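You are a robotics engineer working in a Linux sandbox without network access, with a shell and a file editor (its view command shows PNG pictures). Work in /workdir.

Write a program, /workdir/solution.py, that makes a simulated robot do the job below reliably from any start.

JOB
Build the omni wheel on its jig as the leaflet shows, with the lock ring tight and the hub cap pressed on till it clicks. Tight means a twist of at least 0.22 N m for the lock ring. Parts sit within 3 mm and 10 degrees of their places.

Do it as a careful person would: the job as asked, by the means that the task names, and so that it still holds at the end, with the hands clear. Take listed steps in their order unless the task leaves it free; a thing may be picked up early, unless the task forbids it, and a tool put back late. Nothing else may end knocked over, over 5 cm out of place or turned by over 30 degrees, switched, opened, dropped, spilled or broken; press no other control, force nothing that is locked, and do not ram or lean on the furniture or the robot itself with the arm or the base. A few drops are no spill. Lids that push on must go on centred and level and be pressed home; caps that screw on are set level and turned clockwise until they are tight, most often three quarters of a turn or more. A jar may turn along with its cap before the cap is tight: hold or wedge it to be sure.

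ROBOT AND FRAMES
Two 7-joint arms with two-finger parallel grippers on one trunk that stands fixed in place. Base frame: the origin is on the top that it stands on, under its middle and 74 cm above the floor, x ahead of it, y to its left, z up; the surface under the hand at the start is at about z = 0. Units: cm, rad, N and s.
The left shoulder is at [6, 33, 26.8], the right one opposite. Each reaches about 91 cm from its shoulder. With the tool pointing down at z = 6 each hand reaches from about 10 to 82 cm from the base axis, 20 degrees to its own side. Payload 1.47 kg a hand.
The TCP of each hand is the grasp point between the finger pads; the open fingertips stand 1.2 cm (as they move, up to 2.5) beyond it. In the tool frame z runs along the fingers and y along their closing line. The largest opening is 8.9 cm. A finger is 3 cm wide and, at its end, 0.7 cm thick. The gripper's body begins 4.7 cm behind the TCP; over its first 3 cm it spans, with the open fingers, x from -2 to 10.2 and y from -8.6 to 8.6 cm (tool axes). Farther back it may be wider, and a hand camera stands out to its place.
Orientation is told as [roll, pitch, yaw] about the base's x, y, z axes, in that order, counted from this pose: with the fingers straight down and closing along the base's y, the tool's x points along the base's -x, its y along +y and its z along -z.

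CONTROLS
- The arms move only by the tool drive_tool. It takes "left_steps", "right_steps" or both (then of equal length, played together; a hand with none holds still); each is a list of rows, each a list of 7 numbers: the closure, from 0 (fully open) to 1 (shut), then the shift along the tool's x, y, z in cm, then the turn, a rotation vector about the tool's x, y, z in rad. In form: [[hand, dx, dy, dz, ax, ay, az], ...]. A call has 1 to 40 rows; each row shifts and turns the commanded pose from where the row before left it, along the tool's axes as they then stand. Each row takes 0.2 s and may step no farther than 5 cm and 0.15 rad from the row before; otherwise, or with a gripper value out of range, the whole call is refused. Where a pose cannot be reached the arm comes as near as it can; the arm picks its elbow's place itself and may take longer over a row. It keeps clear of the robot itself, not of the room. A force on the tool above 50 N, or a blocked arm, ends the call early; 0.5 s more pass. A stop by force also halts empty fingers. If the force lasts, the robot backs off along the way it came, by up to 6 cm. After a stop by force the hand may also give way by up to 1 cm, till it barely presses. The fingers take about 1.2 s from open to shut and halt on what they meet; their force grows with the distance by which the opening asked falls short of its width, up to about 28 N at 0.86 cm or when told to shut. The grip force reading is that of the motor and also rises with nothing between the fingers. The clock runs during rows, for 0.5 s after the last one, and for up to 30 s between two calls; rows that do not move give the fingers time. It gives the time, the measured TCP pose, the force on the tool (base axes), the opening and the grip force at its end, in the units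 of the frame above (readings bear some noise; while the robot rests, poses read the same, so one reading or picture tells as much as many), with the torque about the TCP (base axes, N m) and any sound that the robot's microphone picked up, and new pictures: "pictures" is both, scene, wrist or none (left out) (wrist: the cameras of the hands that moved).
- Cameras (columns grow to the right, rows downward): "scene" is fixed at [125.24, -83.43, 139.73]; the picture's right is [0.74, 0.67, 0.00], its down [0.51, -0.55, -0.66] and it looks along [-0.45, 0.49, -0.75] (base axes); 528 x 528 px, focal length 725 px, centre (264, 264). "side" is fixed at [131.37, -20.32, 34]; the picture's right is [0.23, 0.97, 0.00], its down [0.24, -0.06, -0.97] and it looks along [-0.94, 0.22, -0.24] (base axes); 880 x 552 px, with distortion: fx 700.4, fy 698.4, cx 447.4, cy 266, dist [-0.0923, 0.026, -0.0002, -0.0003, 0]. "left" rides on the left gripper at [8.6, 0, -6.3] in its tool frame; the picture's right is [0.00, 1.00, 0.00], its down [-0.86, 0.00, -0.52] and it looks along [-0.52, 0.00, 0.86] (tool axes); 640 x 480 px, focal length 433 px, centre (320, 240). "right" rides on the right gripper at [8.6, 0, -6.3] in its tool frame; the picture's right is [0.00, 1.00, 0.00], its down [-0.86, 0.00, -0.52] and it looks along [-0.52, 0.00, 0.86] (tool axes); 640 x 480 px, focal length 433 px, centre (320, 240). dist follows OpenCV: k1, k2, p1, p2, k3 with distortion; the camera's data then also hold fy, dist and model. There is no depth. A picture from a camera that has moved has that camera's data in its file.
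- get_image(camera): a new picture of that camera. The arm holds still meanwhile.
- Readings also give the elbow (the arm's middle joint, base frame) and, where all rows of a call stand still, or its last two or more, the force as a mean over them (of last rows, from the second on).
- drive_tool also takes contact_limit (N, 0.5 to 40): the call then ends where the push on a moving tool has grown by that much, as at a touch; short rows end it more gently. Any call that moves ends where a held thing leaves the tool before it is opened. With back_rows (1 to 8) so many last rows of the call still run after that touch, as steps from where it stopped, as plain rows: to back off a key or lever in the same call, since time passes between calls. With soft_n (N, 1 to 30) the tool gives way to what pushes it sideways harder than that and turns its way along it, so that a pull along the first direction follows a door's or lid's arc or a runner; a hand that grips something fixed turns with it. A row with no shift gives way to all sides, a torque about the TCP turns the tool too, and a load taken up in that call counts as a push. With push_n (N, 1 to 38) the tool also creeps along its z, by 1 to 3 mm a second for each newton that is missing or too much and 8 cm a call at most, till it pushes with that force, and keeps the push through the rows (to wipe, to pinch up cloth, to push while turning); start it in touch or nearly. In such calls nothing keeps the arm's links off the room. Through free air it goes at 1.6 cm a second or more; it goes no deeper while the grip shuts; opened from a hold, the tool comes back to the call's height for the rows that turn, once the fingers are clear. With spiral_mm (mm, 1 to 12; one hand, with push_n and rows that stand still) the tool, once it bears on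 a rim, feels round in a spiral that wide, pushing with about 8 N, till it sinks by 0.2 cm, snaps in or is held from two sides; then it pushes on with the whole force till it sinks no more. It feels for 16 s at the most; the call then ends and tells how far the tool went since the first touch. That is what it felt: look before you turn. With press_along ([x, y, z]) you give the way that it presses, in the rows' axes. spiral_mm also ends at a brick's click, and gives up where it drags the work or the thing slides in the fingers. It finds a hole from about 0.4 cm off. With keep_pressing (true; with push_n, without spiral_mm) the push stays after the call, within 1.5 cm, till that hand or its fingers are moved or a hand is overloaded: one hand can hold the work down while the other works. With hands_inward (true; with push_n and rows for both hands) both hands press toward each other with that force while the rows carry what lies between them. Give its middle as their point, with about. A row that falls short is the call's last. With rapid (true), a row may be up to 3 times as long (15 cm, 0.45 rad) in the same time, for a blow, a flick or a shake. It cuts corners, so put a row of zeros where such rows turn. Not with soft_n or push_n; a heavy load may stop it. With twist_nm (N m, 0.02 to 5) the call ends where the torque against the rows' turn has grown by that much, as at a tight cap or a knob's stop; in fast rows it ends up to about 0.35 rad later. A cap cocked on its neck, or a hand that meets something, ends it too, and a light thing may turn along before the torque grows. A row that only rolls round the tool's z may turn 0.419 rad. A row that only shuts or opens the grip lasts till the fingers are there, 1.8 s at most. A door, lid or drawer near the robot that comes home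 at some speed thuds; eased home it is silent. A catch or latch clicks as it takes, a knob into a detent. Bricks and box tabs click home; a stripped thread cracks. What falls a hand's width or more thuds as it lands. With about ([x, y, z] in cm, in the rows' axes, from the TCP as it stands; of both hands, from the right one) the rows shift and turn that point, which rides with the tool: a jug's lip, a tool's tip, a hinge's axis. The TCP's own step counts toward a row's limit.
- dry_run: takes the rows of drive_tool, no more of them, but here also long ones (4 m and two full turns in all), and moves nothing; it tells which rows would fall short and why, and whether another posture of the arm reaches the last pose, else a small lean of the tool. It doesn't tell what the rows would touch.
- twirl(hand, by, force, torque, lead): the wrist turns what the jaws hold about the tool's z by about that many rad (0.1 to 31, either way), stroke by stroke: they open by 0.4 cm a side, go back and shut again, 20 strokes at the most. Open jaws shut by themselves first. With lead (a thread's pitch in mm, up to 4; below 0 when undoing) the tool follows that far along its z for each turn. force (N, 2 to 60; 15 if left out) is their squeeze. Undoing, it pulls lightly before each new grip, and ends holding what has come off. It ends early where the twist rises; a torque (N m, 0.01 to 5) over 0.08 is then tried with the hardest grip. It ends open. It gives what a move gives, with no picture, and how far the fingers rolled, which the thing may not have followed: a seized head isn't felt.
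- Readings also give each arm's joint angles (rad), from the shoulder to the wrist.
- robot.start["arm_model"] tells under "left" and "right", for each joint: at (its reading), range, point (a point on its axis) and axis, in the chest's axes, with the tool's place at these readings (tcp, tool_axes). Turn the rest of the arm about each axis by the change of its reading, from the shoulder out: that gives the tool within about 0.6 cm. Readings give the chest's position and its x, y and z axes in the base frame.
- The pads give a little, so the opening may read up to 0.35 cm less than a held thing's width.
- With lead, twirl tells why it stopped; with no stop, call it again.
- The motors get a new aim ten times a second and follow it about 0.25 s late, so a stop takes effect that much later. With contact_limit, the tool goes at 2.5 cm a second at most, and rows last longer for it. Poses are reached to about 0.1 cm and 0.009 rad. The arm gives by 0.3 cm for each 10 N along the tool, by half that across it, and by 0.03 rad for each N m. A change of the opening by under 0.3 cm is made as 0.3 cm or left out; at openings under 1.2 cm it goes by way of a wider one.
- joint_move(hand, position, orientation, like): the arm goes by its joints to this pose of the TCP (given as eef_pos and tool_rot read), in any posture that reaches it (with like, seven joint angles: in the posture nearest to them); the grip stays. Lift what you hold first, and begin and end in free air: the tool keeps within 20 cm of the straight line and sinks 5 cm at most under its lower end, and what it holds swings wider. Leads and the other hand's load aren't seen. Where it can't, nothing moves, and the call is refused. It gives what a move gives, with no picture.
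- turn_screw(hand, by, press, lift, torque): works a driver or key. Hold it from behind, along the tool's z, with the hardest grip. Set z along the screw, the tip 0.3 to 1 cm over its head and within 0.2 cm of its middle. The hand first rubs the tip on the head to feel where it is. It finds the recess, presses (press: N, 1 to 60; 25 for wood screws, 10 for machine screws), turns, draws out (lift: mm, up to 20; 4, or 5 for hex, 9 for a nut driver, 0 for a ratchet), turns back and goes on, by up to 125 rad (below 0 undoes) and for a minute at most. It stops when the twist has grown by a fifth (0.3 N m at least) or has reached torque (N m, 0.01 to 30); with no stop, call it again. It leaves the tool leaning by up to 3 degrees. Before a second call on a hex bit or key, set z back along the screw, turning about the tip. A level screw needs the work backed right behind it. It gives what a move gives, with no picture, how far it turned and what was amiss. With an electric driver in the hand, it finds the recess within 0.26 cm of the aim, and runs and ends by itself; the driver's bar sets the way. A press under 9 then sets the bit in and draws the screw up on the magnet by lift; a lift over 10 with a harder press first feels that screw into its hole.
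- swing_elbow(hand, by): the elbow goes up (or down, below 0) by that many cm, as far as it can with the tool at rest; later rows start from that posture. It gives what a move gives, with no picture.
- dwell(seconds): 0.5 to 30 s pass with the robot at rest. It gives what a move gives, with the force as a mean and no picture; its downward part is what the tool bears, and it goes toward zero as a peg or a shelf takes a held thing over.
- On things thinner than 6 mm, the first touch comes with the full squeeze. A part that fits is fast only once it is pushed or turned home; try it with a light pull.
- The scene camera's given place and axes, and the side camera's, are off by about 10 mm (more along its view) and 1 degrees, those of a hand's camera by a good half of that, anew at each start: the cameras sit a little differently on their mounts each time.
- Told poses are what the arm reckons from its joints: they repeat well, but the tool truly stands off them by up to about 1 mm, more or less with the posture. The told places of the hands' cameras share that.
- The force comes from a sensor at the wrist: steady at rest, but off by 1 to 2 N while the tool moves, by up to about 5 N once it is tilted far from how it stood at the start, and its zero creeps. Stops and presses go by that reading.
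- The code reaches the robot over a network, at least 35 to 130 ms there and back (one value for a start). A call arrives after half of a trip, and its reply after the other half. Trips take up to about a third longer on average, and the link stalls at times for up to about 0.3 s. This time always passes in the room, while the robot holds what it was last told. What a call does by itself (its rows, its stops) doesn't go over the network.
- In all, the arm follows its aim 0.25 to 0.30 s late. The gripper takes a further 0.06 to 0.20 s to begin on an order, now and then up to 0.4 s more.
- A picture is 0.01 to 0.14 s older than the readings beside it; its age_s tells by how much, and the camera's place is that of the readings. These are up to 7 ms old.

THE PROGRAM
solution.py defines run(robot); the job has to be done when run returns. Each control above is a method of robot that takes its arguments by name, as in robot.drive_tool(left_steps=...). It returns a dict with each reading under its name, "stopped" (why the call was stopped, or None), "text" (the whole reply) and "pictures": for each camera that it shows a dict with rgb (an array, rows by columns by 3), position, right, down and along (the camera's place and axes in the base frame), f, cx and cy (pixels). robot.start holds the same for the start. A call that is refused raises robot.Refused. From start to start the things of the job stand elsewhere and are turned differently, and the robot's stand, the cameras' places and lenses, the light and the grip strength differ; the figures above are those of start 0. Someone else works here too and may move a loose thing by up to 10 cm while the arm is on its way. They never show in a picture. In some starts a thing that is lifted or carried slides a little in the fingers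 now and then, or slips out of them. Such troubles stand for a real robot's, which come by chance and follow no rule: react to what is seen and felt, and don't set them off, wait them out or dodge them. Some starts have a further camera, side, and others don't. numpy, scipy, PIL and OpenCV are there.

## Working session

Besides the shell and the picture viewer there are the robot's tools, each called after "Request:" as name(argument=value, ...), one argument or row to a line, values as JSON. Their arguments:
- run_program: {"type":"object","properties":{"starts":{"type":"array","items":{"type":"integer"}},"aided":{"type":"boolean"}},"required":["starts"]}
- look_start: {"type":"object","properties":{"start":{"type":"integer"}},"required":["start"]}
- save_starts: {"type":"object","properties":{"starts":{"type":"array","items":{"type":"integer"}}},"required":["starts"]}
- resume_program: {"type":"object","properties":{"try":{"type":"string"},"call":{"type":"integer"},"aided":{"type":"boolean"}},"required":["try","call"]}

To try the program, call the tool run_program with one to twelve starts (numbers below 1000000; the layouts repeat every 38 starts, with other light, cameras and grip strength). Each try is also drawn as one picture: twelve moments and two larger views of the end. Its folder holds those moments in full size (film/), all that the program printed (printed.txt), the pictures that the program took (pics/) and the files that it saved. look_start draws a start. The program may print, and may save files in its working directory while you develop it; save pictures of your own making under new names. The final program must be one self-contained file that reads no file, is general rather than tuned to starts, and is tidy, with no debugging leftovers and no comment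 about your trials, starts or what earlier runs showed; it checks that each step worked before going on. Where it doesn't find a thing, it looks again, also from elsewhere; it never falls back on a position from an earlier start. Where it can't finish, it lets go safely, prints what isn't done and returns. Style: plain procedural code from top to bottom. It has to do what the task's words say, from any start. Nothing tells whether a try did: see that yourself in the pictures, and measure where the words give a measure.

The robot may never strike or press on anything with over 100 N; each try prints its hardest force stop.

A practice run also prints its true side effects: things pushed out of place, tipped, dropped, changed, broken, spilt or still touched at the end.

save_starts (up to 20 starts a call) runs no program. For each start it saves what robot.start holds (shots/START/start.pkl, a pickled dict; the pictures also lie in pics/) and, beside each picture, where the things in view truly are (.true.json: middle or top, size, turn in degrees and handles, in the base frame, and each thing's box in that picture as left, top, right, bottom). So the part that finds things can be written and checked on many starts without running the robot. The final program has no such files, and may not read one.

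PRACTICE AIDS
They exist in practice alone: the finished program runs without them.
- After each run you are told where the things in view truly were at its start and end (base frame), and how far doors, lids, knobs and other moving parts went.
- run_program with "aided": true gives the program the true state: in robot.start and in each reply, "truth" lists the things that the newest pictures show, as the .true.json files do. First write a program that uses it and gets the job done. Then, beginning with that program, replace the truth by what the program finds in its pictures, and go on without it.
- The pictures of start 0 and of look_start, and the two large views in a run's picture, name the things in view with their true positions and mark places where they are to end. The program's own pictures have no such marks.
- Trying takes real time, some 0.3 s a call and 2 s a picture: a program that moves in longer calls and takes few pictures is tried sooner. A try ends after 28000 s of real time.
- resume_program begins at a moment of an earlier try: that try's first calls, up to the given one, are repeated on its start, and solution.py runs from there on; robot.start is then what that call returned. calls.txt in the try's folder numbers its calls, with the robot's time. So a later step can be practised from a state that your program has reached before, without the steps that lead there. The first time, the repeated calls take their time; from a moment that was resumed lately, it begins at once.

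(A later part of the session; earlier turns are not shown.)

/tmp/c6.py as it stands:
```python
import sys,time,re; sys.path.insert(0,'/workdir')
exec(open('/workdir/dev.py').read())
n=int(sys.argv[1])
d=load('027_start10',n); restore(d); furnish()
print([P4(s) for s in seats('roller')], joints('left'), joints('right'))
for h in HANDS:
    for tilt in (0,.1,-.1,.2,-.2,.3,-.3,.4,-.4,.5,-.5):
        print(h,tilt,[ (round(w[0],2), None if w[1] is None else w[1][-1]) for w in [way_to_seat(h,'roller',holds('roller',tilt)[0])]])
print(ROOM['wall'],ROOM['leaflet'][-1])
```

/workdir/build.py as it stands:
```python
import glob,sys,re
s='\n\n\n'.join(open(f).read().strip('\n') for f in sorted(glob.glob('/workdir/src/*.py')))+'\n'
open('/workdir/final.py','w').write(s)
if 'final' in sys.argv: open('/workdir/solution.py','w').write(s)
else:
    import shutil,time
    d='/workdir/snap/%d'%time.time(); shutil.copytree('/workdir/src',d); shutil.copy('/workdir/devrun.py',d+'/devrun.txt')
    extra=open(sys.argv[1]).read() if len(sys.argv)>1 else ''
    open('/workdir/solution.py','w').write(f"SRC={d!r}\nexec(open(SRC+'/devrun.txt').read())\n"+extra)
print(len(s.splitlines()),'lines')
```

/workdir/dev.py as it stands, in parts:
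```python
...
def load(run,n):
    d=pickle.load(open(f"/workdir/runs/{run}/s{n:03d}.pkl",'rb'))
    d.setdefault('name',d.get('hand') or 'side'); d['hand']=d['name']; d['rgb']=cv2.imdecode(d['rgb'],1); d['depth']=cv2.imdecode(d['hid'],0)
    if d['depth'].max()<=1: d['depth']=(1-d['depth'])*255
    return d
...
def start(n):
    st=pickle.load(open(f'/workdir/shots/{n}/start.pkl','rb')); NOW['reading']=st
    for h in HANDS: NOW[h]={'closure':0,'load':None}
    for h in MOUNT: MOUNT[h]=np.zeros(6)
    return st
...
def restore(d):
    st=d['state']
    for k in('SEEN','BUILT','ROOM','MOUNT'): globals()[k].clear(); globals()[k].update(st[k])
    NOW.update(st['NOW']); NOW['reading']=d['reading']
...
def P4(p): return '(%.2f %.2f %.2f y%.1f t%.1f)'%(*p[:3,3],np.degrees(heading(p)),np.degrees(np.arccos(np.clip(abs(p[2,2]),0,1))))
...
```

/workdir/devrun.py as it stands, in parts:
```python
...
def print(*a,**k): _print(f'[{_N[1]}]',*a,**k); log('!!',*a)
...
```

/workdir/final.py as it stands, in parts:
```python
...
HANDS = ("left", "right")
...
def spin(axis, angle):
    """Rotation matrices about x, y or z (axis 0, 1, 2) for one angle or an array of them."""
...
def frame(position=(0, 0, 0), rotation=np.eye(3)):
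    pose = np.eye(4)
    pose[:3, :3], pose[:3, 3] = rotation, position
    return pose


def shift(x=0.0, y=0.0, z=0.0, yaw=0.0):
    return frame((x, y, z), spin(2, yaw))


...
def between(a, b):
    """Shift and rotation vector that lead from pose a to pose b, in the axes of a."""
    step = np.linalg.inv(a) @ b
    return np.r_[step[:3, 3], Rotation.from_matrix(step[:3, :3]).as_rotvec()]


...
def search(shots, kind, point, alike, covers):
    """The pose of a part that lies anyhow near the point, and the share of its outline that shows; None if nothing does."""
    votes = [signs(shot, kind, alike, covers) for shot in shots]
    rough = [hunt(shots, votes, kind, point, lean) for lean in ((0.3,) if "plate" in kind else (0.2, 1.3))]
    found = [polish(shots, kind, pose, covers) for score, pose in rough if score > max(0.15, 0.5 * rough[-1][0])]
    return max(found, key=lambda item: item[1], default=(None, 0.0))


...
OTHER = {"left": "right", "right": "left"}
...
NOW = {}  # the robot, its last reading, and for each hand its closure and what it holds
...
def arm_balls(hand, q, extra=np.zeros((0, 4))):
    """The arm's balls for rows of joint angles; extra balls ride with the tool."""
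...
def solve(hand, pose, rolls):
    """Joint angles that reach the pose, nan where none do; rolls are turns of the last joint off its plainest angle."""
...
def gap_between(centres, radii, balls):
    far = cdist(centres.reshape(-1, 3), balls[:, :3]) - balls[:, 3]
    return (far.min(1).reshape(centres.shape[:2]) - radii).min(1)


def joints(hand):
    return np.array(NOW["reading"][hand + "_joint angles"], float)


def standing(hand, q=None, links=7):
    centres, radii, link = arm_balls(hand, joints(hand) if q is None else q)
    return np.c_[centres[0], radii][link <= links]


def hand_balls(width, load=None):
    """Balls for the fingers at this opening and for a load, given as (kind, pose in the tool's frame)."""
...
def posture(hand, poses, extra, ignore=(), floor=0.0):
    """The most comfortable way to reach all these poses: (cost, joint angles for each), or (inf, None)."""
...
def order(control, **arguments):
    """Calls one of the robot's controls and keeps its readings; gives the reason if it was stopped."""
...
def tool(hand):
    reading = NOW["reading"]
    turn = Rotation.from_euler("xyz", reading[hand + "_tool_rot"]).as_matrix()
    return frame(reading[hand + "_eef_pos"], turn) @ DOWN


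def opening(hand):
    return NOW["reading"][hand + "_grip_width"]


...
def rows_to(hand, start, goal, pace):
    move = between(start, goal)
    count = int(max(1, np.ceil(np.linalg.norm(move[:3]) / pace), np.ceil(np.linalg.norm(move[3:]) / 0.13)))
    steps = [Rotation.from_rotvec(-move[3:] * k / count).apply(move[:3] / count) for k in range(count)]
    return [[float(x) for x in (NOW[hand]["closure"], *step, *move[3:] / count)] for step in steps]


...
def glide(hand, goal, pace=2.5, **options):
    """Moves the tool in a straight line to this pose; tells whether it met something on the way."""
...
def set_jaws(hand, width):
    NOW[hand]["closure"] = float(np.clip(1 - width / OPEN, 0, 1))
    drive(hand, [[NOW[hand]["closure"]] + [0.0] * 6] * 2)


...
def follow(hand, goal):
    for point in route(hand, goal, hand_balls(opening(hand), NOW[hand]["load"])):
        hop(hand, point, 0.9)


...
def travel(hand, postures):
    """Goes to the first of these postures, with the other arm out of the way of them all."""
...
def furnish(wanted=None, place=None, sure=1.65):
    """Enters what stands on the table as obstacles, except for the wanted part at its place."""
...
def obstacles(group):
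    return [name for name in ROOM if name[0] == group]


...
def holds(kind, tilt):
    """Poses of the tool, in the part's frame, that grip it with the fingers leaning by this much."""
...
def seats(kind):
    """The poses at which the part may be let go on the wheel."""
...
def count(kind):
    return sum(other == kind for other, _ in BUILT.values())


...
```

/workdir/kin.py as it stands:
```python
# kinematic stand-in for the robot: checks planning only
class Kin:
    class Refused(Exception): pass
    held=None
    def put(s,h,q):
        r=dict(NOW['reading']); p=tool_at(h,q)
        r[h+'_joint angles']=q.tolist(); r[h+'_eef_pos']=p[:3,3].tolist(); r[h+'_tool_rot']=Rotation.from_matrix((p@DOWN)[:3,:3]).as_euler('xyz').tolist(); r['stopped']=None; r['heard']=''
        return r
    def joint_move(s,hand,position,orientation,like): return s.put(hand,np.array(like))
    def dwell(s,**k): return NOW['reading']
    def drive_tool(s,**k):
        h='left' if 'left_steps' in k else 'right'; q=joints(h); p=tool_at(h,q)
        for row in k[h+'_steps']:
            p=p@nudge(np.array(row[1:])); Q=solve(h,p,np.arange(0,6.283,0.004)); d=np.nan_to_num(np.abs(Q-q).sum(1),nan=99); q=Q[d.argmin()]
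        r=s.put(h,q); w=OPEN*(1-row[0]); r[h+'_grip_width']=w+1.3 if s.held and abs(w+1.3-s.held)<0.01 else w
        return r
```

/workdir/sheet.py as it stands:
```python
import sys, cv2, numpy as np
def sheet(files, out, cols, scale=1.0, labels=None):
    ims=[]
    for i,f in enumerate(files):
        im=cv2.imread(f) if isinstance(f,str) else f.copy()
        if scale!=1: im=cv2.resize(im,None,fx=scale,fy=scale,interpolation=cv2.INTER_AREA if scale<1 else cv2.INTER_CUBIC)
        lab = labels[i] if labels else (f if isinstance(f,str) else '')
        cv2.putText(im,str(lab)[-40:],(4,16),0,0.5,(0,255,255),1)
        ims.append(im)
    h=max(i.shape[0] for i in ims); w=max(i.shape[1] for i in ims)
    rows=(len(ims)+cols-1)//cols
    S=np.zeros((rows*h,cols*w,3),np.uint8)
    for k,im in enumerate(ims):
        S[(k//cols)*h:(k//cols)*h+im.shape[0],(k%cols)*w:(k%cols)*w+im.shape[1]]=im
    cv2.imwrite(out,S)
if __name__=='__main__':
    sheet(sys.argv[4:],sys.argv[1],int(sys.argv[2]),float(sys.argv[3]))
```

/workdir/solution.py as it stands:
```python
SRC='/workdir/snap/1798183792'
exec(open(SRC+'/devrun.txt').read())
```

```bash
cd /workdir; python3 /tmp/c6.py 67; grep "plan_grip roller\|bring" runs/019_start10/log.txt | cut -c1-200
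```

```text
['(17.02 -27.71 5.00 y-59.7 t0.0)', '(17.02 -27.71 5.00 y120.3 t0.0)'] [ 0.545  0.197  0.061  1.805 -0.014  1.14  -1.592] [-0.4   -0.607  0.021  2.862  0.014  0.887  2.751]
left 0 [(inf, None)]
left 0.1 [(inf, None)]
left -0.1 [(inf, None)]
left 0.2 [(inf, None)]
left -0.2 [(inf, None)]
left 0.3 [(inf, None)]
left -0.3 [(inf, None)]
left 0.4 [(inf, None)]
left -0.4 [(inf, None)]
left 0.5 [(inf, None)]
left -0.5 [(inf, None)]
right 0 [(inf, None)]
right 0.1 [(inf, None)]
right -0.1 [(inf, None)]
right 0.2 [(inf, None)]
right -0.2 [(inf, None)]
right 0.3 [(inf, None)]
right -0.3 [(inf, None)]
right 0.4 [(inf, None)]
right -0.4 [(inf, None)]
right 0.5 [(np.float64(10.15), array([ 1.547, -0.092, -1.924,  2.788, -2.813, -0.747,  0.392]))]
right -0.5 [(np.float64(10.34), array([ 1.547, -0.092, -1.924,  2.788, -2.813, -0.747, -2.75 ]))]
[[ -0.999   0.032  -0.    -61.956]] [ -0.882   0.029   0.47  -34.124]
[70 t=146 r=242] bring (21.53 -25.04 2.50 y30.2 t0.0) part (21.53 -25.11 2.53 y29.9 t0.0) q [ 1.32  0.62 -0.01  1.65  0.    0.87  0.25]
[144 t=352 r=641] bring (21.56 -25.04 3.70 y29.0 t0.0) part (21.57 -25.07 3.72 y28.8 t0.1) q [ 1.28  0.64  0.03  1.65 -0.03  0.86  0.26]
[157 t=372 r=656] plan_grip roller (31.61 -50.26 2.35 y0.0 t0.0) right tilt 0.0 direct True q [-0.59 -0.14  0.    2.82 -0.    0.46  2.55]
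[164 t=387 r=666] plan_grip roller (25.51 -51.04 2.53 y-89.1 t0.0) right tilt 0.0 direct True q [-0.75 -0.3  -0.    2.96 -0.    0.47  0.81]
[184 t=413 r=684] bring (26.15 -22.51 5.00 y-61.4 t0.0) part (26.08 -22.50 5.03 y-61.3 t0.1) q [ 0.47 -0.6   0.02  3.07  0.02  0.68  1.52]
[195 t=427 r=695] plan_grip roller (24.41 -42.98 2.35 y0.0 t0.0) right tilt -0.3 direct True q [-0.4  -0.3  -0.    2.91 -0.16  0.81 -0.27]
[200 t=434 r=701] plan_grip roller (25.78 -42.97 2.53 y-89.1 t0.0) right tilt -0.3 direct True q [-0.67 -0.34  0.03  2.95  0.37  0.75  0.62]
[233 t=479 r=733] plan_grip roller (18.62 -10.51 1.35 y59.8 t0.0) left tilt 0.0 direct True q [ 1.29  0.29 -0.    2.31  0.    0.55  2.33]
[240 t=493 r=741] plan_grip roller (18.75 -10.77 1.28 y59.4 t0.0) left tilt 0.0 direct True q [ 1.29  0.29  0.    2.3  -0.    0.55  2.32]
[260 t=516 r=758] bring (17.09 -22.24 5.00 y58.6 t0.0) part (17.09 -22.29 5.01 y58.6 t0.1) q [ 1.34  0.5   0.03  1.83 -0.02  0.8   2.4 ]
[274 t=650 r=1284] plan_grip roller (20.26 -51.02 2.35 y0.0 t0.0) right tilt -0.1 direct True q [-0.88 -0.4   0.03  3.03 -0.12  0.58 -0.75]
[281 t=663 r=1292] plan_grip roller (20.81 -51.00 2.47 y-89.4 t0.0) right tilt -0.1 direct True q [-0.89 -0.38 -0.03  3.    0.09  0.6   0.57]
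[301 t=689 r=1311] bring (26.02 -27.75 5.00 y58.6 t0.0) part (26.01 -27.80 5.02 y58.7 t0.1) q [ 0.31 -0.65 -0.    3.08 -0.09  0.79 -0.65]
[312 t=703 r=1321] plan_grip roller (20.57 -43.00 2.35 y0.0 t0.0) right tilt -0.3 direct True q [-0.48 -0.45  0.02  3.03 -0.17  0.84 -0.34]
[316 t=711 r=1327] plan_grip roller (20.75 -43.02 2.41 y-89.4 t0.0) right tilt -0.3 direct True q [-0.81 -0.51  0.02  3.07  0.3   0.82  0.53]
[350 t=757 r=1361] plan_grip roller (17.62 -10.44 1.35 y60.0 t0.0) left tilt 0.0 direct True q [ 1.31  0.28  0.    2.32 -0.    0.54 -0.78]
[358 t=772 r=1372] plan_grip roller (17.88 -10.64 1.24 y60.1 t0.0) left tilt 0.0 direct True q [ 1.31  0.29 -0.    2.31  0.    0.54 -0.79]
[400 t=834 r=1422] plan_grip roller (31.11 -50.96 2.35 y0.0 t0.0) right tilt -0.1 direct True q [-0.58 -0.18 -0.05  2.89  0.14  0.35  2.37]
[407 t=848 r=1431] plan_grip roller (30.62 -50.97 2.35 y-89.4 t0.0) right tilt -0.1 direct True q [-0.61 -0.12 -0.05  2.78  0.14  0.55  0.78]
[443 t=898 r=1470] plan_grip roller (19.95 -4.44 1.35 y89.9 t0.0) left tilt -0.2 direct True q [ 1.28  0.24 -0.04  2.33 -0.08  0.76 -0.27]
[450 t=910 r=1478] plan_grip roller (19.78 -4.47 1.24 y-90.3 t0.0) left tilt -0.2 direct True q [ 1.28  0.24 -0.04  2.33 -0.08  0.76 -0.27]
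[486 t=1038 r=1854] plan_grip roller (30.39 -42.93 2.35 y0.0 t0.0) right tilt -0.1 direct True q [-0.38 -0.35 -0.02  3.05  0.09  0.36  2.66]
[494 t=1053 r=1863] plan_grip roller (30.57 -42.97 2.34 y-89.3 t0.0) right tilt -0.3 direct True q [-0.38 -0.19 -0.16  2.83  0.36  0.69  0.72]
[528 t=1099 r=1894] plan_grip roller (20.66 1.70 1.35 y60.2 t0.0) left tilt -0.1 direct True q [ 1.39 -0.01 -0.27  2.74  0.22  0.37  1.96]
[532 t=1109 r=1899] plan_grip roller (18.24 -10.73 1.34 y0.1 t0.0) left tilt 0.0 direct True q [ 1.3   0.29 -0.    2.31  0.    0.55  1.3 ]
[576 t=1204 r=2085] plan_grip roller (18.44 -10.86 1.35 y0.1 t0.0) left tilt 0.0 direct True q [ 1.29  0.29 -0.    2.3   0.    0.55 -1.85]
[580 t=1208 r=2088] plan_grip roller (18.35 -10.92 1.28 y0.2 t0.0) left tilt 0.0 direct True q [ 1.3   0.29  0.    2.3  -0.    0.55 -1.84]
[615 t=1258 r=2122] plan_grip roller (14.63 -11.34 1.35 y179.9 t0.0) left tilt 0.0 direct True q [ 1.38  0.28  0.    2.32 -0.    0.54 -1.77]
[619 t=1262 r=2126] plan_grip roller (14.48 -11.33 1.31 y-0.1 t0.0) left tilt 0.0 direct True q [ 1.38  0.28  0.    2.32 -0.    0.54 -1.76]
[654 t=1311 r=2161] plan_grip roller (14.51 -11.43 1.35 y179.7 t0.0) left tilt 0.0 direct True q [ 1.38  0.28 -0.    2.31  0.    0.55  1.38]
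[660 t=1322 r=2168] plan_grip roller (14.44 -11.42 1.30 y-0.4 t0.0) left tilt 0.0 direct True q [ 1.38  0.28  0.    2.31 -0.    0.54  1.38]
[695 t=1368 r=2205] plan_grip roller (19.35 -5.09 2.35 y0.0 t0.0) left tilt 0.0 direct True q [ 0.09  0.32  1.1   2.47 -0.52  0.59  1.61]
[701 t=1379 r=2212] plan_grip roller (18.24 -10.90 1.29 y-0.0 t0.0) left tilt 0.0 direct True q [ 1.3   0.29  0.    2.3  -0.    0.55 -1.84]
[739 t=1435 r=2253] plan_grip roller (20.57 1.48 2.35 y0.0 t0.0) left tilt 0.0 direct True q [ 1.14 -0.02  0.    2.69  0.    0.47  1.14]
[744 t=1444 r=2259] plan_grip roller (20.50 1.82 1.27 y59.8 t0.0) left tilt -0.1 direct True q [ 1.42 -0.01 -0.3   2.75  0.22  0.36  1.96]
[780 t=1494 r=2291] plan_grip roller (17.81 2.43 1.35 y0.1 t0.0) left tilt 0.0 direct True q [ 1.2  -0.04  0.    2.76  0.    0.42  1.2 ]
[785 t=1502 r=2296] plan_grip roller (17.65 2.47 1.28 y0.2 t0.0) left tilt 0.0 direct True q [ 1.21 -0.04 -0.    2.76 -0.    0.42  1.21]
[823 t=1552 r=2333] plan_grip roller (17.69 3.12 1.35 y-0.2 t0.0) left tilt 0.0 direct True q [ 1.2  -0.06 -0.    2.78 -0.    0.42  1.19]
[828 t=1563 r=2340] plan_grip roller (17.61 3.12 1.28 y-0.3 t0.0) left tilt 0.0 direct True q [ 1.2  -0.06  0.    2.78  0.    0.42  1.2 ]
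[866 t=1613 r=2374] plan_grip roller (18.42 -3.82 1.35 y-29.9 t0.0) left tilt 0.0 direct True q [ 0.03  0.34  1.15  2.52 -0.6   0.57  1.16]
```

```bash
cd /workdir; cat /tmp/a6.py | head -50; python3 - <<'E'
import pickle,glob,re
J=pickle.load(open('/workdir/jigs.pkl','rb')); print(type(J), len(J))
ok={}
for f in sorted(glob.glob('/workdir/runs/0[12]*/printed.txt')):
    m=re.search(r'(\d+)_start(\d+)',f); r,s=int(m.group(1)),int(m.group(2))
    if r>=18: ok.setdefault(s,[]).append((r,'built' in open(f).read().split('\n')[-2] if open(f).read().count('\n') else 'built' in open(f).read()))
for s in sorted(ok): print(s,' '.join(f"{r}{'+' if b else '-'}" for r,b in ok[s]))
E
```

```text
import os; os.environ['OMP_NUM_THREADS']='1'
exec(open('/workdir/dev.py').read()); exec(open('/workdir/kin.py').read())
cv2.setNumThreads(1)
np.seterr(all='ignore')
import time,re,sys,traceback
from multiprocessing import Pool
cases=[('019_start15','grooved plate',[24,25,26]),('020_start21','grooved plate',[23,24,25]),('020_start22','cover plate',[89,90,91])]
for f in sorted(glob.glob('runs/02[12]*/log.txt')):
    for l in open(f):
        m=re.search(r'DROP (.*) aim .*? (\[\d+, \d+(, \d+)?\])',l) or re.search(r'fit judge (grooved plate) (\[.*?\]).*tilt',l)
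        if m: cases.append((f.split('/')[1],m[1],eval(m[2])))
cases=list({c[:2]:c for c in cases}.values())
cases=[c for c in cases if len(sys.argv)<2 or c[1] in sys.argv[1:]]
_pg=plan_grip; _lg=let_go
def one(c):
    global examine,plan_grip,let_go
    run,kind,ns=c; out=[]
    S=[load(run,n) for n in ns]; restore(S[-1]); NOW['robot']=K=Kin(); NOW['origin']=shift(*NOW['origin']) if np.ndim(NOW['origin'])==1 else NOW['origin']
    pt=apply(camera(S[0]),(0,0,28)); pt[2]=2
    sc,r=hunt(S,kind,pt,screens_for(kind),hiding())
    if sc<.2: return run+' none'
    p,sh=polish(S,kind,r,hiding())
    if kind=='hub cap' and not bore_shows(S,p): p=turned_over(kind,p)
    examine=lambda *a:p
    for k in ('hub','grooved plate','cover plate','lock ring'):
        if list(PARTS).index(k)<list(PARTS).index(kind): BUILT.setdefault(k,(k,shift(z=HOME.get(k,SEAT[k][1]))@BUILT['jig'][1]))
    for h in HANDS: NOW[h]['load']=None; NOW[h]['setbacks']=0
    def plan_grip(*a):
        r=_pg(*a); K.held=r[2][0]; T=p@r[1]
        out.append('%s hold lean %.2f tool tilt %.0f tip z %.2f'%(r[0],upright_lean(np.linalg.inv(r[1])),np.degrees(np.arccos(-T[2,2])),apply(T,np.vstack(finger_shapes(K.held)))[:,2].min())); return r
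    def let_go(h,z):
        T=tool(h); r=_lg(h,z); out.append('-> %s part tilt %.0f tool tilt %.0f tip z %.2f'%(r[:3,3].round(1),np.degrees(np.arccos(np.clip(r[2,2],-1,1))),np.degrees(np.arccos(-T[2,2])),apply(T,np.vstack(finger_shapes(K.held)))[:,2].min())); return r
    t=time.time()
    try: retrieve(kind,p,lambda:0)
    except Trouble as e: out.append('TROUBLE '+str(e))
    except Exception: out.append(traceback.format_exc()[-300:])
    return '%s %s %s tilt %.0f: '%(run,kind,p[:3,3].round(1),np.degrees(np.arccos(p[2,2])))+' '.join(out)+' %.0fs'%(time.time()-t)
with Pool(2) as P:
    for r in P.imap(one,cases,1): print(r,flush=True)
<class 'dict'> 38
0 18- 21- 23- 25- 26- 27+
1 18- 21- 24+
2 18- 21-
3 18- 21- 23- 24+ 26+
4 18-
5 18- 21-
6 18- 21-
7 18- 22- 23- 25+ 26+ 27+
8 19+ 22- 27+
9 19+
10 19- 27-
11 19+ 22- 23- 25- 26-
12 19-
13 19- 22- 23- 25+ 26-
14 19+ 22-
15 19- 23- 26- 27+
16 19+ 22- 23- 26+
17 19- 27+
18 19+
19 19-
20 20+
21 20- 23- 26- 27+
22 20- 23- 26- 27-
23 20+
24 20+ 22- 23- 26+
25 20+
26 20+ 27+
27 20- 23- 26- 27+
28 20+
29 20+
30 20+ 22- 27+
31 20+
32 21-
33 21-
34 21-
35 21-
36 21-
37 21- 23- 26+ 27+
```

```bash
cd /workdir; cat kin.py; cat > /tmp/c7.py <<'E'
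import os; os.environ['OMP_NUM_THREADS']='1'
exec(open('/workdir/dev.py').read())
np.seterr(all='ignore')
J=pickle.load(open('/workdir/jigs.pkl','rb'))
for n in range(38):
    print(n, J[n] if np.ndim(J[n])==1 else P4(J[n]), min(np.hypot(*(np.array(J[n])[:2,3]-(6,y))) for y in(33,-33)) if np.ndim(J[n])==2 else '')
E
python3 /tmp/c7.py
```

```text
# kinematic stand-in for the robot: checks planning only
class Kin:
    class Refused(Exception): pass
    held=None
    def put(s,h,q):
        r=dict(NOW['reading']); p=tool_at(h,q)
        r[h+'_joint angles']=q.tolist(); r[h+'_eef_pos']=p[:3,3].tolist(); r[h+'_tool_rot']=Rotation.from_matrix((p@DOWN)[:3,:3]).as_euler('xyz').tolist(); r['stopped']=None; r['heard']=''
        return r
    def joint_move(s,hand,position,orientation,like): return s.put(hand,np.array(like))
    def dwell(s,**k): return NOW['reading']
    def drive_tool(s,**k):
        h='left' if 'left_steps' in k else 'right'; q=joints(h); p=tool_at(h,q)
        for row in k[h+'_steps']:
            p=p@nudge(np.array(row[1:])); Q=solve(h,p,np.arange(0,6.283,0.004)); d=np.nan_to_num(np.abs(Q-q).sum(1),nan=99); q=Q[d.argmin()]
        r=s.put(h,q); w=OPEN*(1-row[0]); r[h+'_grip_width']=w+1.3 if s.held and abs(w+1.3-s.held)<0.01 else w
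        return r
0 (48.25 8.86 0.00 y0.0 t0.0) 48.6608799403132
1 (25.32 3.49 0.00 y137.5 t0.0) 35.26954805707032
2 (26.30 -17.00 0.00 y91.7 t0.0) 25.84920760579356
3 (49.71 -6.75 0.00 y0.0 t0.0) 50.990599001047904
4 (30.69 -24.31 0.00 y91.7 t0.0) 26.172753354561433
5 (50.20 -5.77 0.00 y0.0 t0.0) 51.9144159343562
6 (27.27 -14.56 0.00 y91.7 t0.0) 28.156217871881598
7 (41.91 -5.29 0.00 y91.7 t0.0) 45.35976784762919
8 (59.47 -5.77 0.00 y0.0 t0.0) 60.00381712679399
9 (26.79 -14.56 0.00 y91.7 t0.0) 27.789453565854284
10 (19.96 -26.75 0.00 y91.7 t0.0) 15.291107837665953
11 (37.03 -25.78 0.00 y91.7 t0.0) 31.860657119149383
12 (33.62 -18.46 0.00 y91.7 t0.0) 31.210537550294692
13 (33.62 -3.34 0.00 y137.5 t0.0) 40.52943397603843
14 (29.71 -24.31 0.00 y91.7 t0.0) 25.254454047173336
15 (32.15 -21.39 0.00 y85.9 t0.0) 28.61547921653051
16 (50.69 -6.26 0.00 y0.0 t0.0) 52.078279583476885
17 (39.96 -9.19 0.00 y131.8 t0.0) 41.47391589203394
18 (36.54 -11.63 0.00 y91.7 t0.0) 37.27749033911974
19 (25.32 -23.34 0.00 y91.7 t0.0) 21.604117218616405
20 (27.27 1.06 0.00 y137.5 t0.0) 38.380356497965224
21 (27.27 -19.92 0.00 y91.7 t0.0) 24.97229804295033
22 (31.66 -17.00 0.00 y91.7 t0.0) 30.24619889416479
23 (24.83 5.45 0.00 y131.8 t0.0) 33.37635255119326
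24 (30.69 -1.38 0.00 y137.5 t0.0) 40.11379505959374
25 (41.42 15.20 0.00 y91.7 t0.0) 39.64123455224024
26 (21.42 -17.97 0.00 y91.7 t0.0) 21.532581148881594
27 (32.15 -25.29 0.00 y91.7 t0.0) 27.26574823458337
28 (23.37 5.45 0.00 y131.8 t0.0) 32.572872637253504
29 (49.23 -6.75 0.00 y0.0 t0.0) 50.57298640929902
30 (41.42 -4.80 0.00 y91.7 t0.0) 45.27678916350337
31 (41.42 -4.80 0.00 y91.7 t0.0) 45.27678916350337
32 (35.08 -27.24 0.00 y85.9 t0.0) 29.644569464082906
33 (30.20 1.54 0.00 y137.5 t0.0) 39.689173832488336
34 (37.52 -17.48 0.00 y91.7 t0.0) 35.13138977854931
35 (21.42 5.45 0.00 y131.8 t0.0) 31.575370133045283
36 (40.93 15.20 0.00 y91.7 t0.0) 39.20593076283136
37 (36.54 -18.46 0.00 y91.7 t0.0) 33.82799908355527
```

```bash
cd /workdir; cat > /tmp/c8.py <<'E'
exec(open('/workdir/dev.py').read())
np.seterr(all='ignore')
d=load('027_start10',67); restore(d); furnish()
B=standing('right',links=0); B1=standing('right',links=1)
for seat in seats('roller'):
  for rollx in (0,0.1,0.2,0.3,-0.1,-0.2,-.3):
   for tilt in (0,):
    hold=holds('roller',tilt)[0]; T=seat@frame(rotation=spin(0,rollx))@hold
    extra=hand_balls(3.67,('roller',np.linalg.inv(hold)))
    q=solve('left',T,np.r_[np.arange(-8, 9) * 0.02, np.arange(0.2, 2 * np.pi - 0.19, 0.06)]); q=q[~np.isnan(q).any(1)]
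    q=q[(np.minimum(q - LIMITS[:, 0], LIMITS[:, 1] - q).min(1)>0.06)]
    c,r,l=arm_balls('left',q,extra); 
    g=(cdist(c.reshape(-1,3),B[:,:3])-B[:,3]).min(1).reshape(c.shape[:2])-r
    i=g.min(1).argmax(); j=g[i].argmin()
    cost=np.abs(q[:,2])+.5*np.abs(q[:,4]); i0=cost.argmin(); j0=g[i0].argmin()
    print(P4(seat),rollx,tilt,'best %.2f'%g[i,j],l[j],np.vstack([ARM_BALLS,extra])[j],'plain %.2f'%g[i0,j0],l[j0],q[i0], 'shoulder %.2f'%gap_between(c[i0:i0+1],r,B1)[0])
E
python3 /tmp/c8.py
```

```text
(17.02 -27.71 5.00 y-59.7 t0.0) 0 0 best 0.96 7 [ 0.   2.5 -8.3  3.6] plain 0.96 7 [ 1.391  0.666 -0.     1.561  0.     0.915 -2.793] shoulder 0.12
(17.02 -27.71 5.00 y-59.7 t0.0) 0.1 0 best -0.08 7 [ 0.   2.5 -8.3  3.6] plain -0.08 7 [ 1.433  0.696 -0.012  1.503 -0.102  0.982 -2.702] shoulder -1.81
(17.02 -27.71 5.00 y-59.7 t0.0) 0.2 0 best -1.08 7 [ 0.   2.5 -8.3  3.6] plain -1.08 7 [ 1.456  0.735  0.002  1.435 -0.211  1.063 -2.615] shoulder -3.73
(17.02 -27.71 5.00 y-59.7 t0.0) 0.3 0 best -2.01 7 [ 0.   2.5 -8.3  3.6] plain -2.01 7 [ 1.496  0.782 -0.005  1.359 -0.292  1.15  -2.552] shoulder -5.36
(17.02 -27.71 5.00 y-59.7 t0.0) -0.1 0 best 1.65 7 [ 0.    -4.235 -3.982  1.8  ] plain 1.65 7 [ 1.366  0.643 -0.008  1.609  0.131  0.863 -2.908] shoulder 1.65
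(17.02 -27.71 5.00 y-59.7 t0.0) -0.2 0 best 2.34 7 [ 0.    -4.235 -3.982  1.8  ] plain 2.34 7 [ 1.259  0.629  0.086  1.649  0.194  0.817 -2.987] shoulder 2.34
(17.02 -27.71 5.00 y-59.7 t0.0) -0.3 0 best 3.06 7 [ 0.    -4.235 -3.982  1.8  ] plain 3.06 7 [ 1.015  0.647  0.34   1.687  0.127  0.767 -2.99 ] shoulder 3.06
(17.02 -27.71 5.00 y120.3 t0.0) 0 0 best 0.96 7 [ 0.  -2.5 -8.3  3.6] plain 0.96 7 [ 1.391  0.666 -0.     1.561  0.     0.915  0.349] shoulder 0.12
(17.02 -27.71 5.00 y120.3 t0.0) 0.1 0 best 1.65 7 [ 0.     4.235 -3.982  1.8  ] plain 1.65 7 [ 1.366  0.643 -0.008  1.609  0.131  0.863  0.234] shoulder 1.65
(17.02 -27.71 5.00 y120.3 t0.0) 0.2 0 best 2.34 7 [ 0.     4.235 -3.982  1.8  ] plain 2.34 7 [1.328 0.628 0.003 1.647 0.26  0.826 0.115] shoulder 2.34
(17.02 -27.71 5.00 y120.3 t0.0) 0.3 0 best 3.06 7 [ 0.     4.235 -3.982  1.8  ] plain 3.06 7 [ 1.324  0.621 -0.029  1.673  0.427  0.816 -0.031] shoulder 3.06
(17.02 -27.71 5.00 y120.3 t0.0) -0.1 0 best -0.08 7 [ 0.  -2.5 -8.3  3.6] plain -0.08 7 [ 1.433  0.696 -0.012  1.503 -0.102  0.982  0.44 ] shoulder -1.81
(17.02 -27.71 5.00 y120.3 t0.0) -0.2 0 best -1.08 7 [ 0.  -2.5 -8.3  3.6] plain -1.08 7 [ 1.456  0.735  0.002  1.435 -0.211  1.063  0.527] shoulder -3.73
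(17.02 -27.71 5.00 y120.3 t0.0) -0.3 0 best -2.01 7 [ 0.  -2.5 -8.3  3.6] plain -2.01 7 [ 1.496  0.782 -0.005  1.359 -0.292  1.15   0.59 ] shoulder -5.36
```

```bash
cd /workdir; cat x_drop.py | head -20; cat > x_exp.py <<'E'
def restore_from(run,n,robot):
    d=pickle.load(open(f'/workdir/runs/{run}/s{n:03d}.pkl','rb')); st=d['state']
    for k in('SEEN','BUILT','ROOM','MOUNT'): globals()[k].clear(); globals()[k].update(st[k])
    NOW.update(st['NOW']); NOW['robot']=robot; NOW['reading']=robot.start
    for h in HANDS: NOW[h]['aim']=tool(h)
def gaps(h):
    c,r,l=arm_balls(h,joints(h),hand_balls(opening(h)))
    return [round(float(gap_between(c[:,l>=2],r[l>=2],standing(OTHER[h],links=k))[0]),2) for k in (0,1,7)]
def run(robot):
    restore_from('027_start10',66,robot); furnish()
    hold=holds('roller',0)[0]; set_jaws('left',2.7)
    seat=seats('roller')[1]; T=seat@hold
    away=np.r_[seat[:2,3]-(6,-33),0]; away/=np.linalg.norm(away)
    c,q=posture('left',[shift(*(3.5*away+(0,0,6)))@T],hand_balls(3),obstacles('built'))
    print(c,q)
    for q1 in (2.2,-2.2):
        fq=np.array([q1,-0.45,0,1.1,0,np.pi-0.65,1.6])
        print(q1,gap_between(*arm_balls('left',q[0])[:2],standing('right',fq)))
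    travel('left',q)
    print(joints('right'),gaps('left'))
    for up in (6,0.3):
      for s in (3,2,1.5,1,0.5,0,-0.5):
        goal=shift(*(s*away+(0,0,up)))@T
        if up<1 and s>0.6: continue
        r=robot.dry_run(left_steps=rows_to('left',tool('left'),goal,2.5))
        print(up,s,r['text'][:300].replace('\n',' | '))
        if up>1:
            try: glide('left',goal,contact_limit=4)
            except Trouble as e: print(e)
            print('  ->',between(goal,tool('left')),gaps('left'),NOW['reading']['stopped'],NOW['reading']['text'].split('chest axes')[-1][60:400].replace('\n',' | '))
    for name in robot.start['pictures'] or (): pass
    order('get_image',camera='scene')
E
python3 build.py x_exp.py; sed -n 329,333p runs/027_start10/calls.txt | cut -c1-200
```

```text
def toss(hand,kind,aim,dice,tilt=0.0,fast=False):
    furnish()
    hold=np.linalg.inv(NOW[hand]['load'][1])
    for k in range(60):
        yaw=dice.uniform(0,6.28); z=dice.uniform(9.5,12)+3*(tilt>0)
        target=shift(*aim,z,yaw)@frame(rotation=spin(1,tilt*dice.choice([-1,1])))
        way=dice.uniform(0,6.28); step=np.array([np.cos(way),np.sin(way),0])*(4.5 if fast else 0.3)
        c,q=posture(hand,[shift(*(step*j))@target@hold for j in (-2,0,2)],hand_balls(8,NOW[hand]['load']),(),0)
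        if q is not None and c<3: break
    else: raise Trouble('no toss')
    travel(hand,q)
    s=tool(hand)[:3,:3].T@step
    rows=[[NOW[hand]['closure'] if j<0 else 0.0,*map(float,s),0,0,0] for j in range(4)]
    NOW[hand]['closure']=0.0; NOW[hand]['load']=None
    with contextlib.suppress(Trouble): drive(hand,rows)
    NOW[hand]['aim']=tool(hand)
    order('dwell',seconds=3)
    rise(hand,6)
    shots=views_round((*aim,2),30)
    log('DROP',kind,'aim',np.round(aim,1),[s['n'] for s in shots],[t for t in truth(kind) if kind!='roller' or t['centre'][2]!=2.4])
1762 lines
329 562.6 s joint_move
330 563.8 s dwell
331 563.9 s get_image
332 567.2 s drive_tool
333 569.1 s joint_move
```

Request:
resume_program(
  try="027_start10",
  call=331,
  aided=true,
)

```text
start 10: the program ran to its end; ended at 587 s after 27 calls; force stops 0; side effects: none; picture: runs/028_start10/film.png
truly, at the start (base frame, cm): wheel hub middle [10.4, -10.3, 2.8], turned 113.0 degrees; grooved plate middle [15.3, 6.7, 0.5], turned -4.0 degrees; cover plate middle [40.4, 2.5, 0.7], turned 3.0 degrees; roller middle [20.6, -43.0, 2.4], turned -180.0 degrees; roller middle [20.6, -51.0, 2.4], turned 0.0 degrees; roller middle [25.6, -43.0, 2.4], turned -180.0 degrees; roller middle [25.6, -51.0, 2.4], turned 0.0 degrees; roller middle [30.6, -43.0, 2.4], turned -180.0 degrees; roller middle [30.7, -51.0, 2.4], turned -180.0 degrees; lock ring middle [32.8, -33.4, 0.6], turned 67.0 degrees; hub cap middle [10.5, -52.7, 0.8], turned 21.0 degrees; wheel leaflet middle [49.2, -30.2, 13.3], turned -92.0 degrees; roller board middle [25.6, -47.0, 0.7], turned -90.0 degrees
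truly, at the end (base frame, cm): wheel hub middle [21.5, -25.0, 5.3], turned 150.0 degrees; grooved plate middle [21.4, -25.0, 4.2], turned 31.0 degrees; cover plate middle [40.4, 2.5, 0.7], turned 3.0 degrees; roller middle [21.5, -30.1, 4.3], turned -89.0 degrees; roller middle [16.9, -22.5, 4.3], turned -28.0 degrees; roller middle [21.3, -19.8, 4.3], turned -89.0 degrees; roller middle [25.9, -22.3, 4.3], turned -149.0 degrees; roller middle [30.7, -43.0, 2.4], turned -180.0 degrees; roller middle [25.9, -27.6, 4.3], turned -30.0 degrees; lock ring middle [32.8, -33.4, 0.6], turned 67.0 degrees; hub cap middle [10.5, -52.7, 0.8], turned 21.0 degrees; roller board middle [25.6, -47.0, 0.7], turned -90.0 degrees; wheel leaflet middle [49.2, -30.2, 13.3], turned -92.0 degrees
[1] 0.2075734985488354 [[ 1.34  0.56  0.    1.56 -0.    1.03  0.3 ]]
[1] 2.2 [4.54]
[1] -2.2 [-1.26]
[6] [ 1.31 -0.45  0.03  1.1   0.02  2.5   1.55] [5.24, 4.52, 4.52]
[6] 6 3 every row is in reach
[7]   -> [ 0.03  0.05  0.03  0.    0.   -0.  ] [4.67, 3.93, 3.93] None 
[7] 6 2 every row is in reach
[8]   -> [-0.04 -0.04  0.03  0.    0.   -0.  ] [3.82, 3.09, 3.09] None 
[8] 6 1.5 every row is in reach
[9]   -> [-0.03 -0.    0.02  0.    0.   -0.  ] [3.27, 2.54, 2.54] None 
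[9] 6 1 every row is in reach
[10]   -> [ 0.    0.02  0.02  0.    0.   -0.  ] [2.81, 2.06, 2.06] None 
[10] 6 0.5 every row is in reach
[12]   -> [ 0.05 -0.25  0.01  0.    0.   -0.  ] [2.51, 1.77, 1.77] None 
[12] 6 0 left hand would fall short: row 1 (row 1: the arm would meet the other arm; short by 0.8 cm and 0.0 rad; no clear posture reaches the last pose from here; it does with the tool turned by [-0.14, 0.227, 0.0] rad about the base axes)
[14] the left hand fell short
[14]   -> [ 0.09 -0.75  0.01  0.    0.   -0.  ] [2.51, 1.77, 1.77] None 
[14] 6 -0.5 left hand would fall short: row 1 (row 1: the arm would meet the other arm; short by 1.2 cm and 0.0 rad; no clear posture reaches the last pose from here; it does with the tool turned by [-0.506, 0.122, 0.0] rad about the base axes)
[16] the left hand fell short
[16]   -> [ 0.14 -1.24  0.01  0.    0.   -0.  ] [2.51, 1.77, 1.77] None 
[16] 0.3 0.5 left hand would fall short: row 1, 2, 3 (row 1: the arm would meet the other arm; short by 1.4 cm and 0.0 rad; no clear posture reaches the last pose from here; it does with the tool turned by [-0.262, 0.07, 0.0] rad about the base axes)
[16] 0.3 0 left hand would fall short: row 1, 2, 3 (row 1: the arm would meet the other arm; short by 1.6 cm and 0.0 rad; no clear posture reaches the last pose from here; it does with the tool turned by [-0.14, 0.227, 0.0] rad about the base axes)
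[16] 0.3 -0.5 left hand would fall short: row 1, 2, 3 (row 1: the arm would meet the other arm; short by 1.6 cm and 0.0 rad; no clear posture reaches the last pose from here; it does with the tool turned by [-0.506, 0.122, 0.0] rad about the base axes)
```

```bash
cd /workdir; python3 - <<'E'
s=open('x_exp.py').read()
s=s[:s.index('def run(robot)')]+'''def run(robot):
    restore_from('027_start10',66,robot); furnish()
    hold=holds('roller',0)[0]; set_jaws('left',3.5)
    follow('right',np.array([2.6,-0.45,0,1.1,0,np.pi-0.65,1.6]))
    for k in (1,0):
        seat=seats('roller')[k]; T=seat@hold
        away=np.r_[seat[:2,3]-(6,-33),0]; away/=np.linalg.norm(away)
        c,q=posture('left',[shift(*(4.5*away+(0,0,6)))@T],hand_balls(3),obstacles('built'))
        follow('left',q[0])
        for phi in (0,0.07,0.14,0.2,0.27):
            o=''
            for th in (-0.9,-0.75,-0.6,-0.45,-0.3,0,0.3,0.45,0.6,0.75,0.9):
                goal=shift(z=2*phi)@seat@frame(rotation=spin(0,phi*(2*k-1)))@holds('roller',th)[0]
                mid=shift(*(4.5*away+(0,0,0)))@goal
                rows=rows_to('left',tool('left'),mid,2.5)+rows_to('left',mid,goal,1.0)
                t=robot.dry_run(left_steps=rows)['text']
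                qq=solve('left',goal,np.arange(-8,9)*0.04); qq=qq[np.nanargmin(np.abs(qq[:,2])+.5*np.abs(qq[:,4]))]
                c,r,l=arm_balls('left',qq,hand_balls(3.5)); g=gap_between(c[:,l>=2],r[l>=2],standing('right'))[0]
                m=__import__('re').search(r'short by (\\S+) cm',t)
                o+=' %4.1f:%s'%(g,'ok ' if 'every row' in t else m.group(1) if m else t[:50])
            print(k,'%.2f'%phi,o)
'''
open('x_exp.py','w').write(s)
E
python3 build.py x_exp.py
```

```text
1762 lines
```

Request:
resume_program(
  try="027_start10",
  call=331,
)

```text
start 10: the program crashed; ended at 575 s after 7 calls; force stops 0; side effects: none; picture: runs/029_start10/film.png
truly, at the start (base frame, cm): wheel hub middle [10.4, -10.3, 2.8], turned 113.0 degrees; grooved plate middle [15.3, 6.7, 0.5], turned -4.0 degrees; cover plate middle [40.4, 2.5, 0.7], turned 3.0 degrees; roller middle [20.6, -43.0, 2.4], turned -180.0 degrees; roller middle [20.6, -51.0, 2.4], turned 0.0 degrees; roller middle [25.6, -43.0, 2.4], turned -180.0 degrees; roller middle [25.6, -51.0, 2.4], turned 0.0 degrees; roller middle [30.6, -43.0, 2.4], turned -180.0 degrees; roller middle [30.7, -51.0, 2.4], turned -180.0 degrees; lock ring middle [32.8, -33.4, 0.6], turned 67.0 degrees; hub cap middle [10.5, -52.7, 0.8], turned 21.0 degrees; wheel leaflet middle [49.2, -30.2, 13.3], turned -92.0 degrees; roller board middle [25.6, -47.0, 0.7], turned -90.0 degrees
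truly, at the end (base frame, cm): wheel hub middle [21.5, -25.0, 5.3], turned 150.0 degrees; grooved plate middle [21.4, -25.0, 4.2], turned 31.0 degrees; cover plate middle [40.4, 2.5, 0.7], turned 3.0 degrees; roller middle [21.5, -30.1, 4.3], turned -89.0 degrees; roller middle [16.9, -22.5, 4.3], turned -28.0 degrees; roller middle [21.3, -19.8, 4.3], turned -89.0 degrees; roller middle [25.9, -22.3, 4.3], turned -149.0 degrees; roller middle [30.7, -43.0, 2.4], turned -180.0 degrees; roller middle [25.9, -27.6, 4.3], turned -30.0 degrees; lock ring middle [32.8, -33.4, 0.6], turned 67.0 degrees; hub cap middle [10.5, -52.7, 0.8], turned 21.0 degrees; roller board middle [25.6, -47.0, 0.7], turned -90.0 degrees; wheel leaflet middle [49.2, -30.2, 13.3], turned -92.0 degrees
Traceback (most recent call last):
  File "solution.py", line 27, in run
    qq=solve('left',goal,np.arange(-8,9)*0.04); qq=qq[np.nanargmin(np.abs(qq[:,2])+.5*np.abs(qq[:,4]))]
                                                      ~~~~~~~~~~~~^^^^^^^^^^^^^^^^^^^^^^^^^^^^^^^^^^^^
ValueError: All-NaN slice encountered
```

```bash
cd /workdir; sed -i 's/np.arange(-8,9)\*0.04); qq=qq\[np.nanargmin(np.abs(qq\[:,2\])+.5\*np.abs(qq\[:,4\]))\]/np.arange(0,6.28,0.03)); qq=qq[np.nanargmin(np.abs(qq[:,2])+.5*np.abs(qq[:,4])+np.abs(qq[:,0]-1.3))]/' x_exp.py; python3 build.py x_exp.py
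```

```text
1762 lines
```

Request:
resume_program(
  try="027_start10",
  call=331,
)

```text
start 10: the program crashed; ended at 575 s after 7 calls; force stops 0; side effects: none; picture: runs/030_start10/film.png
truly, at the start (base frame, cm): wheel hub middle [10.4, -10.3, 2.8], turned 113.0 degrees; grooved plate middle [15.3, 6.7, 0.5], turned -4.0 degrees; cover plate middle [40.4, 2.5, 0.7], turned 3.0 degrees; roller middle [20.6, -43.0, 2.4], turned -180.0 degrees; roller middle [20.6, -51.0, 2.4], turned 0.0 degrees; roller middle [25.6, -43.0, 2.4], turned -180.0 degrees; roller middle [25.6, -51.0, 2.4], turned 0.0 degrees; roller middle [30.6, -43.0, 2.4], turned -180.0 degrees; roller middle [30.7, -51.0, 2.4], turned -180.0 degrees; lock ring middle [32.8, -33.4, 0.6], turned 67.0 degrees; hub cap middle [10.5, -52.7, 0.8], turned 21.0 degrees; wheel leaflet middle [49.2, -30.2, 13.3], turned -92.0 degrees; roller board middle [25.6, -47.0, 0.7], turned -90.0 degrees
truly, at the end (base frame, cm): wheel hub middle [21.5, -25.0, 5.3], turned 150.0 degrees; grooved plate middle [21.4, -25.0, 4.2], turned 31.0 degrees; cover plate middle [40.4, 2.5, 0.7], turned 3.0 degrees; roller middle [21.5, -30.1, 4.3], turned -89.0 degrees; roller middle [16.9, -22.5, 4.3], turned -28.0 degrees; roller middle [21.3, -19.8, 4.3], turned -89.0 degrees; roller middle [25.9, -22.3, 4.3], turned -149.0 degrees; roller middle [30.7, -43.0, 2.4], turned -180.0 degrees; roller middle [25.9, -27.6, 4.3], turned -30.0 degrees; lock ring middle [32.8, -33.4, 0.6], turned 67.0 degrees; hub cap middle [10.5, -52.7, 0.8], turned 21.0 degrees; roller board middle [25.6, -47.0, 0.7], turned -90.0 degrees; wheel leaflet middle [49.2, -30.2, 13.3], turned -92.0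 degrees
Traceback (most recent call last):
  File "solution.py", line 27, in run
    qq=solve('left',goal,np.arange(0,6.28,0.03)); qq=qq[np.nanargmin(np.abs(qq[:,2])+.5*np.abs(qq[:,4])+np.abs(qq[:,0]-1.3))]
                                                        ~~~~~~~~~~~~^^^^^^^^^^^^^^^^^^^^^^^^^^^^^^^^^^^^^^^^^^^^^^^^^^^^^^^^
ValueError: All-NaN slice encountered
```

```bash
cd /workdir; sed -i 's/qq=qq\[np.nanargmin(np.abs(qq\[:,2\])+.5\*np.abs(qq\[:,4\])+np.abs(qq\[:,0\]-1.3))\]/qq=qq[np.argmin(np.nan_to_num(np.abs(qq[:,2])+.5*np.abs(qq[:,4])+np.abs(qq[:,0]-1.3),nan=99))]/' x_exp.py; python3 build.py x_exp.py
```

```text
1762 lines
```

Request:
resume_program(
  try="027_start10",
  call=331,
)

```text
start 10: the program ran to its end; ended at 596 s after 118 calls; force stops 0; side effects: none; picture: runs/031_start10/film.png
truly, at the start (base frame, cm): wheel hub middle [10.4, -10.3, 2.8], turned 113.0 degrees; grooved plate middle [15.3, 6.7, 0.5], turned -4.0 degrees; cover plate middle [40.4, 2.5, 0.7], turned 3.0 degrees; roller middle [20.6, -43.0, 2.4], turned -180.0 degrees; roller middle [20.6, -51.0, 2.4], turned 0.0 degrees; roller middle [25.6, -43.0, 2.4], turned -180.0 degrees; roller middle [25.6, -51.0, 2.4], turned 0.0 degrees; roller middle [30.6, -43.0, 2.4], turned -180.0 degrees; roller middle [30.7, -51.0, 2.4], turned -180.0 degrees; lock ring middle [32.8, -33.4, 0.6], turned 67.0 degrees; hub cap middle [10.5, -52.7, 0.8], turned 21.0 degrees; wheel leaflet middle [49.2, -30.2, 13.3], turned -92.0 degrees; roller board middle [25.6, -47.0, 0.7], turned -90.0 degrees
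truly, at the end (base frame, cm): wheel hub middle [21.5, -25.0, 5.3], turned 150.0 degrees; grooved plate middle [21.4, -25.0, 4.2], turned 31.0 degrees; cover plate middle [40.4, 2.5, 0.7], turned 3.0 degrees; roller middle [21.5, -30.1, 4.3], turned -89.0 degrees; roller middle [16.9, -22.5, 4.3], turned -28.0 degrees; roller middle [21.3, -19.8, 4.3], turned -89.0 degrees; roller middle [25.9, -22.3, 4.3], turned -149.0 degrees; roller middle [30.7, -43.0, 2.4], turned -180.0 degrees; roller middle [25.9, -27.6, 4.3], turned -30.0 degrees; lock ring middle [32.8, -33.4, 0.6], turned 67.0 degrees; hub cap middle [10.5, -52.7, 0.8], turned 21.0 degrees; roller board middle [25.6, -47.0, 0.7], turned -90.0 degrees; wheel leaflet middle [49.2, -30.2, 13.3], turned -92.0 degrees
[6] 1 0.00   nan:0.5  nan:0.4  nan:1.1  nan:0.7  1.4:0.6  1.0:0.7  1.0:0.6  1.1:0.5  1.2:0.9  1.4:0.6  1.7:ok 
[6] 1 0.07   nan:0.4  nan:0.3  nan:1.0  2.0:0.8  1.8:0.9  1.6:0.9  1.5:0.9  1.5:0.8  1.6:0.6  1.8:ok   1.9:ok 
[6] 1 0.14   nan:0.7  nan:0.9  nan:1.1  2.5:ok   2.3:0.5  2.1:0.5  2.0:0.5  2.0:ok   2.1:ok   2.1:ok   2.3:ok 
[6] 1 0.20   nan:0.6  nan:0.9  nan:0.9  2.9:ok   2.7:ok   2.5:ok   2.5:ok   2.5:ok   2.5:ok   2.5:ok   2.6:ok 
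[6] 1 0.27   nan:0.6  nan:0.4  nan:0.8  3.4:ok   3.3:ok   3.0:ok   3.0:ok   3.0:ok   3.0:ok   3.0:ok   3.0:ok 
[8] 0 0.00   1.7:ok   1.4:0.7  1.2:0.9  1.1:0.6  1.0:0.7  1.0:0.7  1.4:0.7  nan:0.8  nan:1.1  nan:0.4  nan:0.5
[8] 0 0.07   1.9:ok   1.8:ok   1.6:0.7  1.5:0.9  1.5:0.9  1.6:0.9  1.8:0.9  2.0:0.9  nan:1.1  nan:0.3  nan:0.4
[8] 0 0.14   2.3:ok   2.1:ok   2.1:ok   2.0:0.3  2.0:0.6  2.1:0.6  2.3:0.6  2.5:0.3  nan:1.1  nan:0.9  nan:0.7
[8] 0 0.20   2.6:ok   2.5:ok   2.5:ok   2.5:ok   2.5:ok   2.5:ok   2.7:ok   2.9:ok   nan:0.9  nan:0.9  nan:0.6
[8] 0 0.27   3.0:ok   3.0:ok   3.0:ok   3.0:ok   3.0:ok   3.0:ok   3.3:ok   3.4:ok   nan:0.8  nan:0.4  nan:0.6
```

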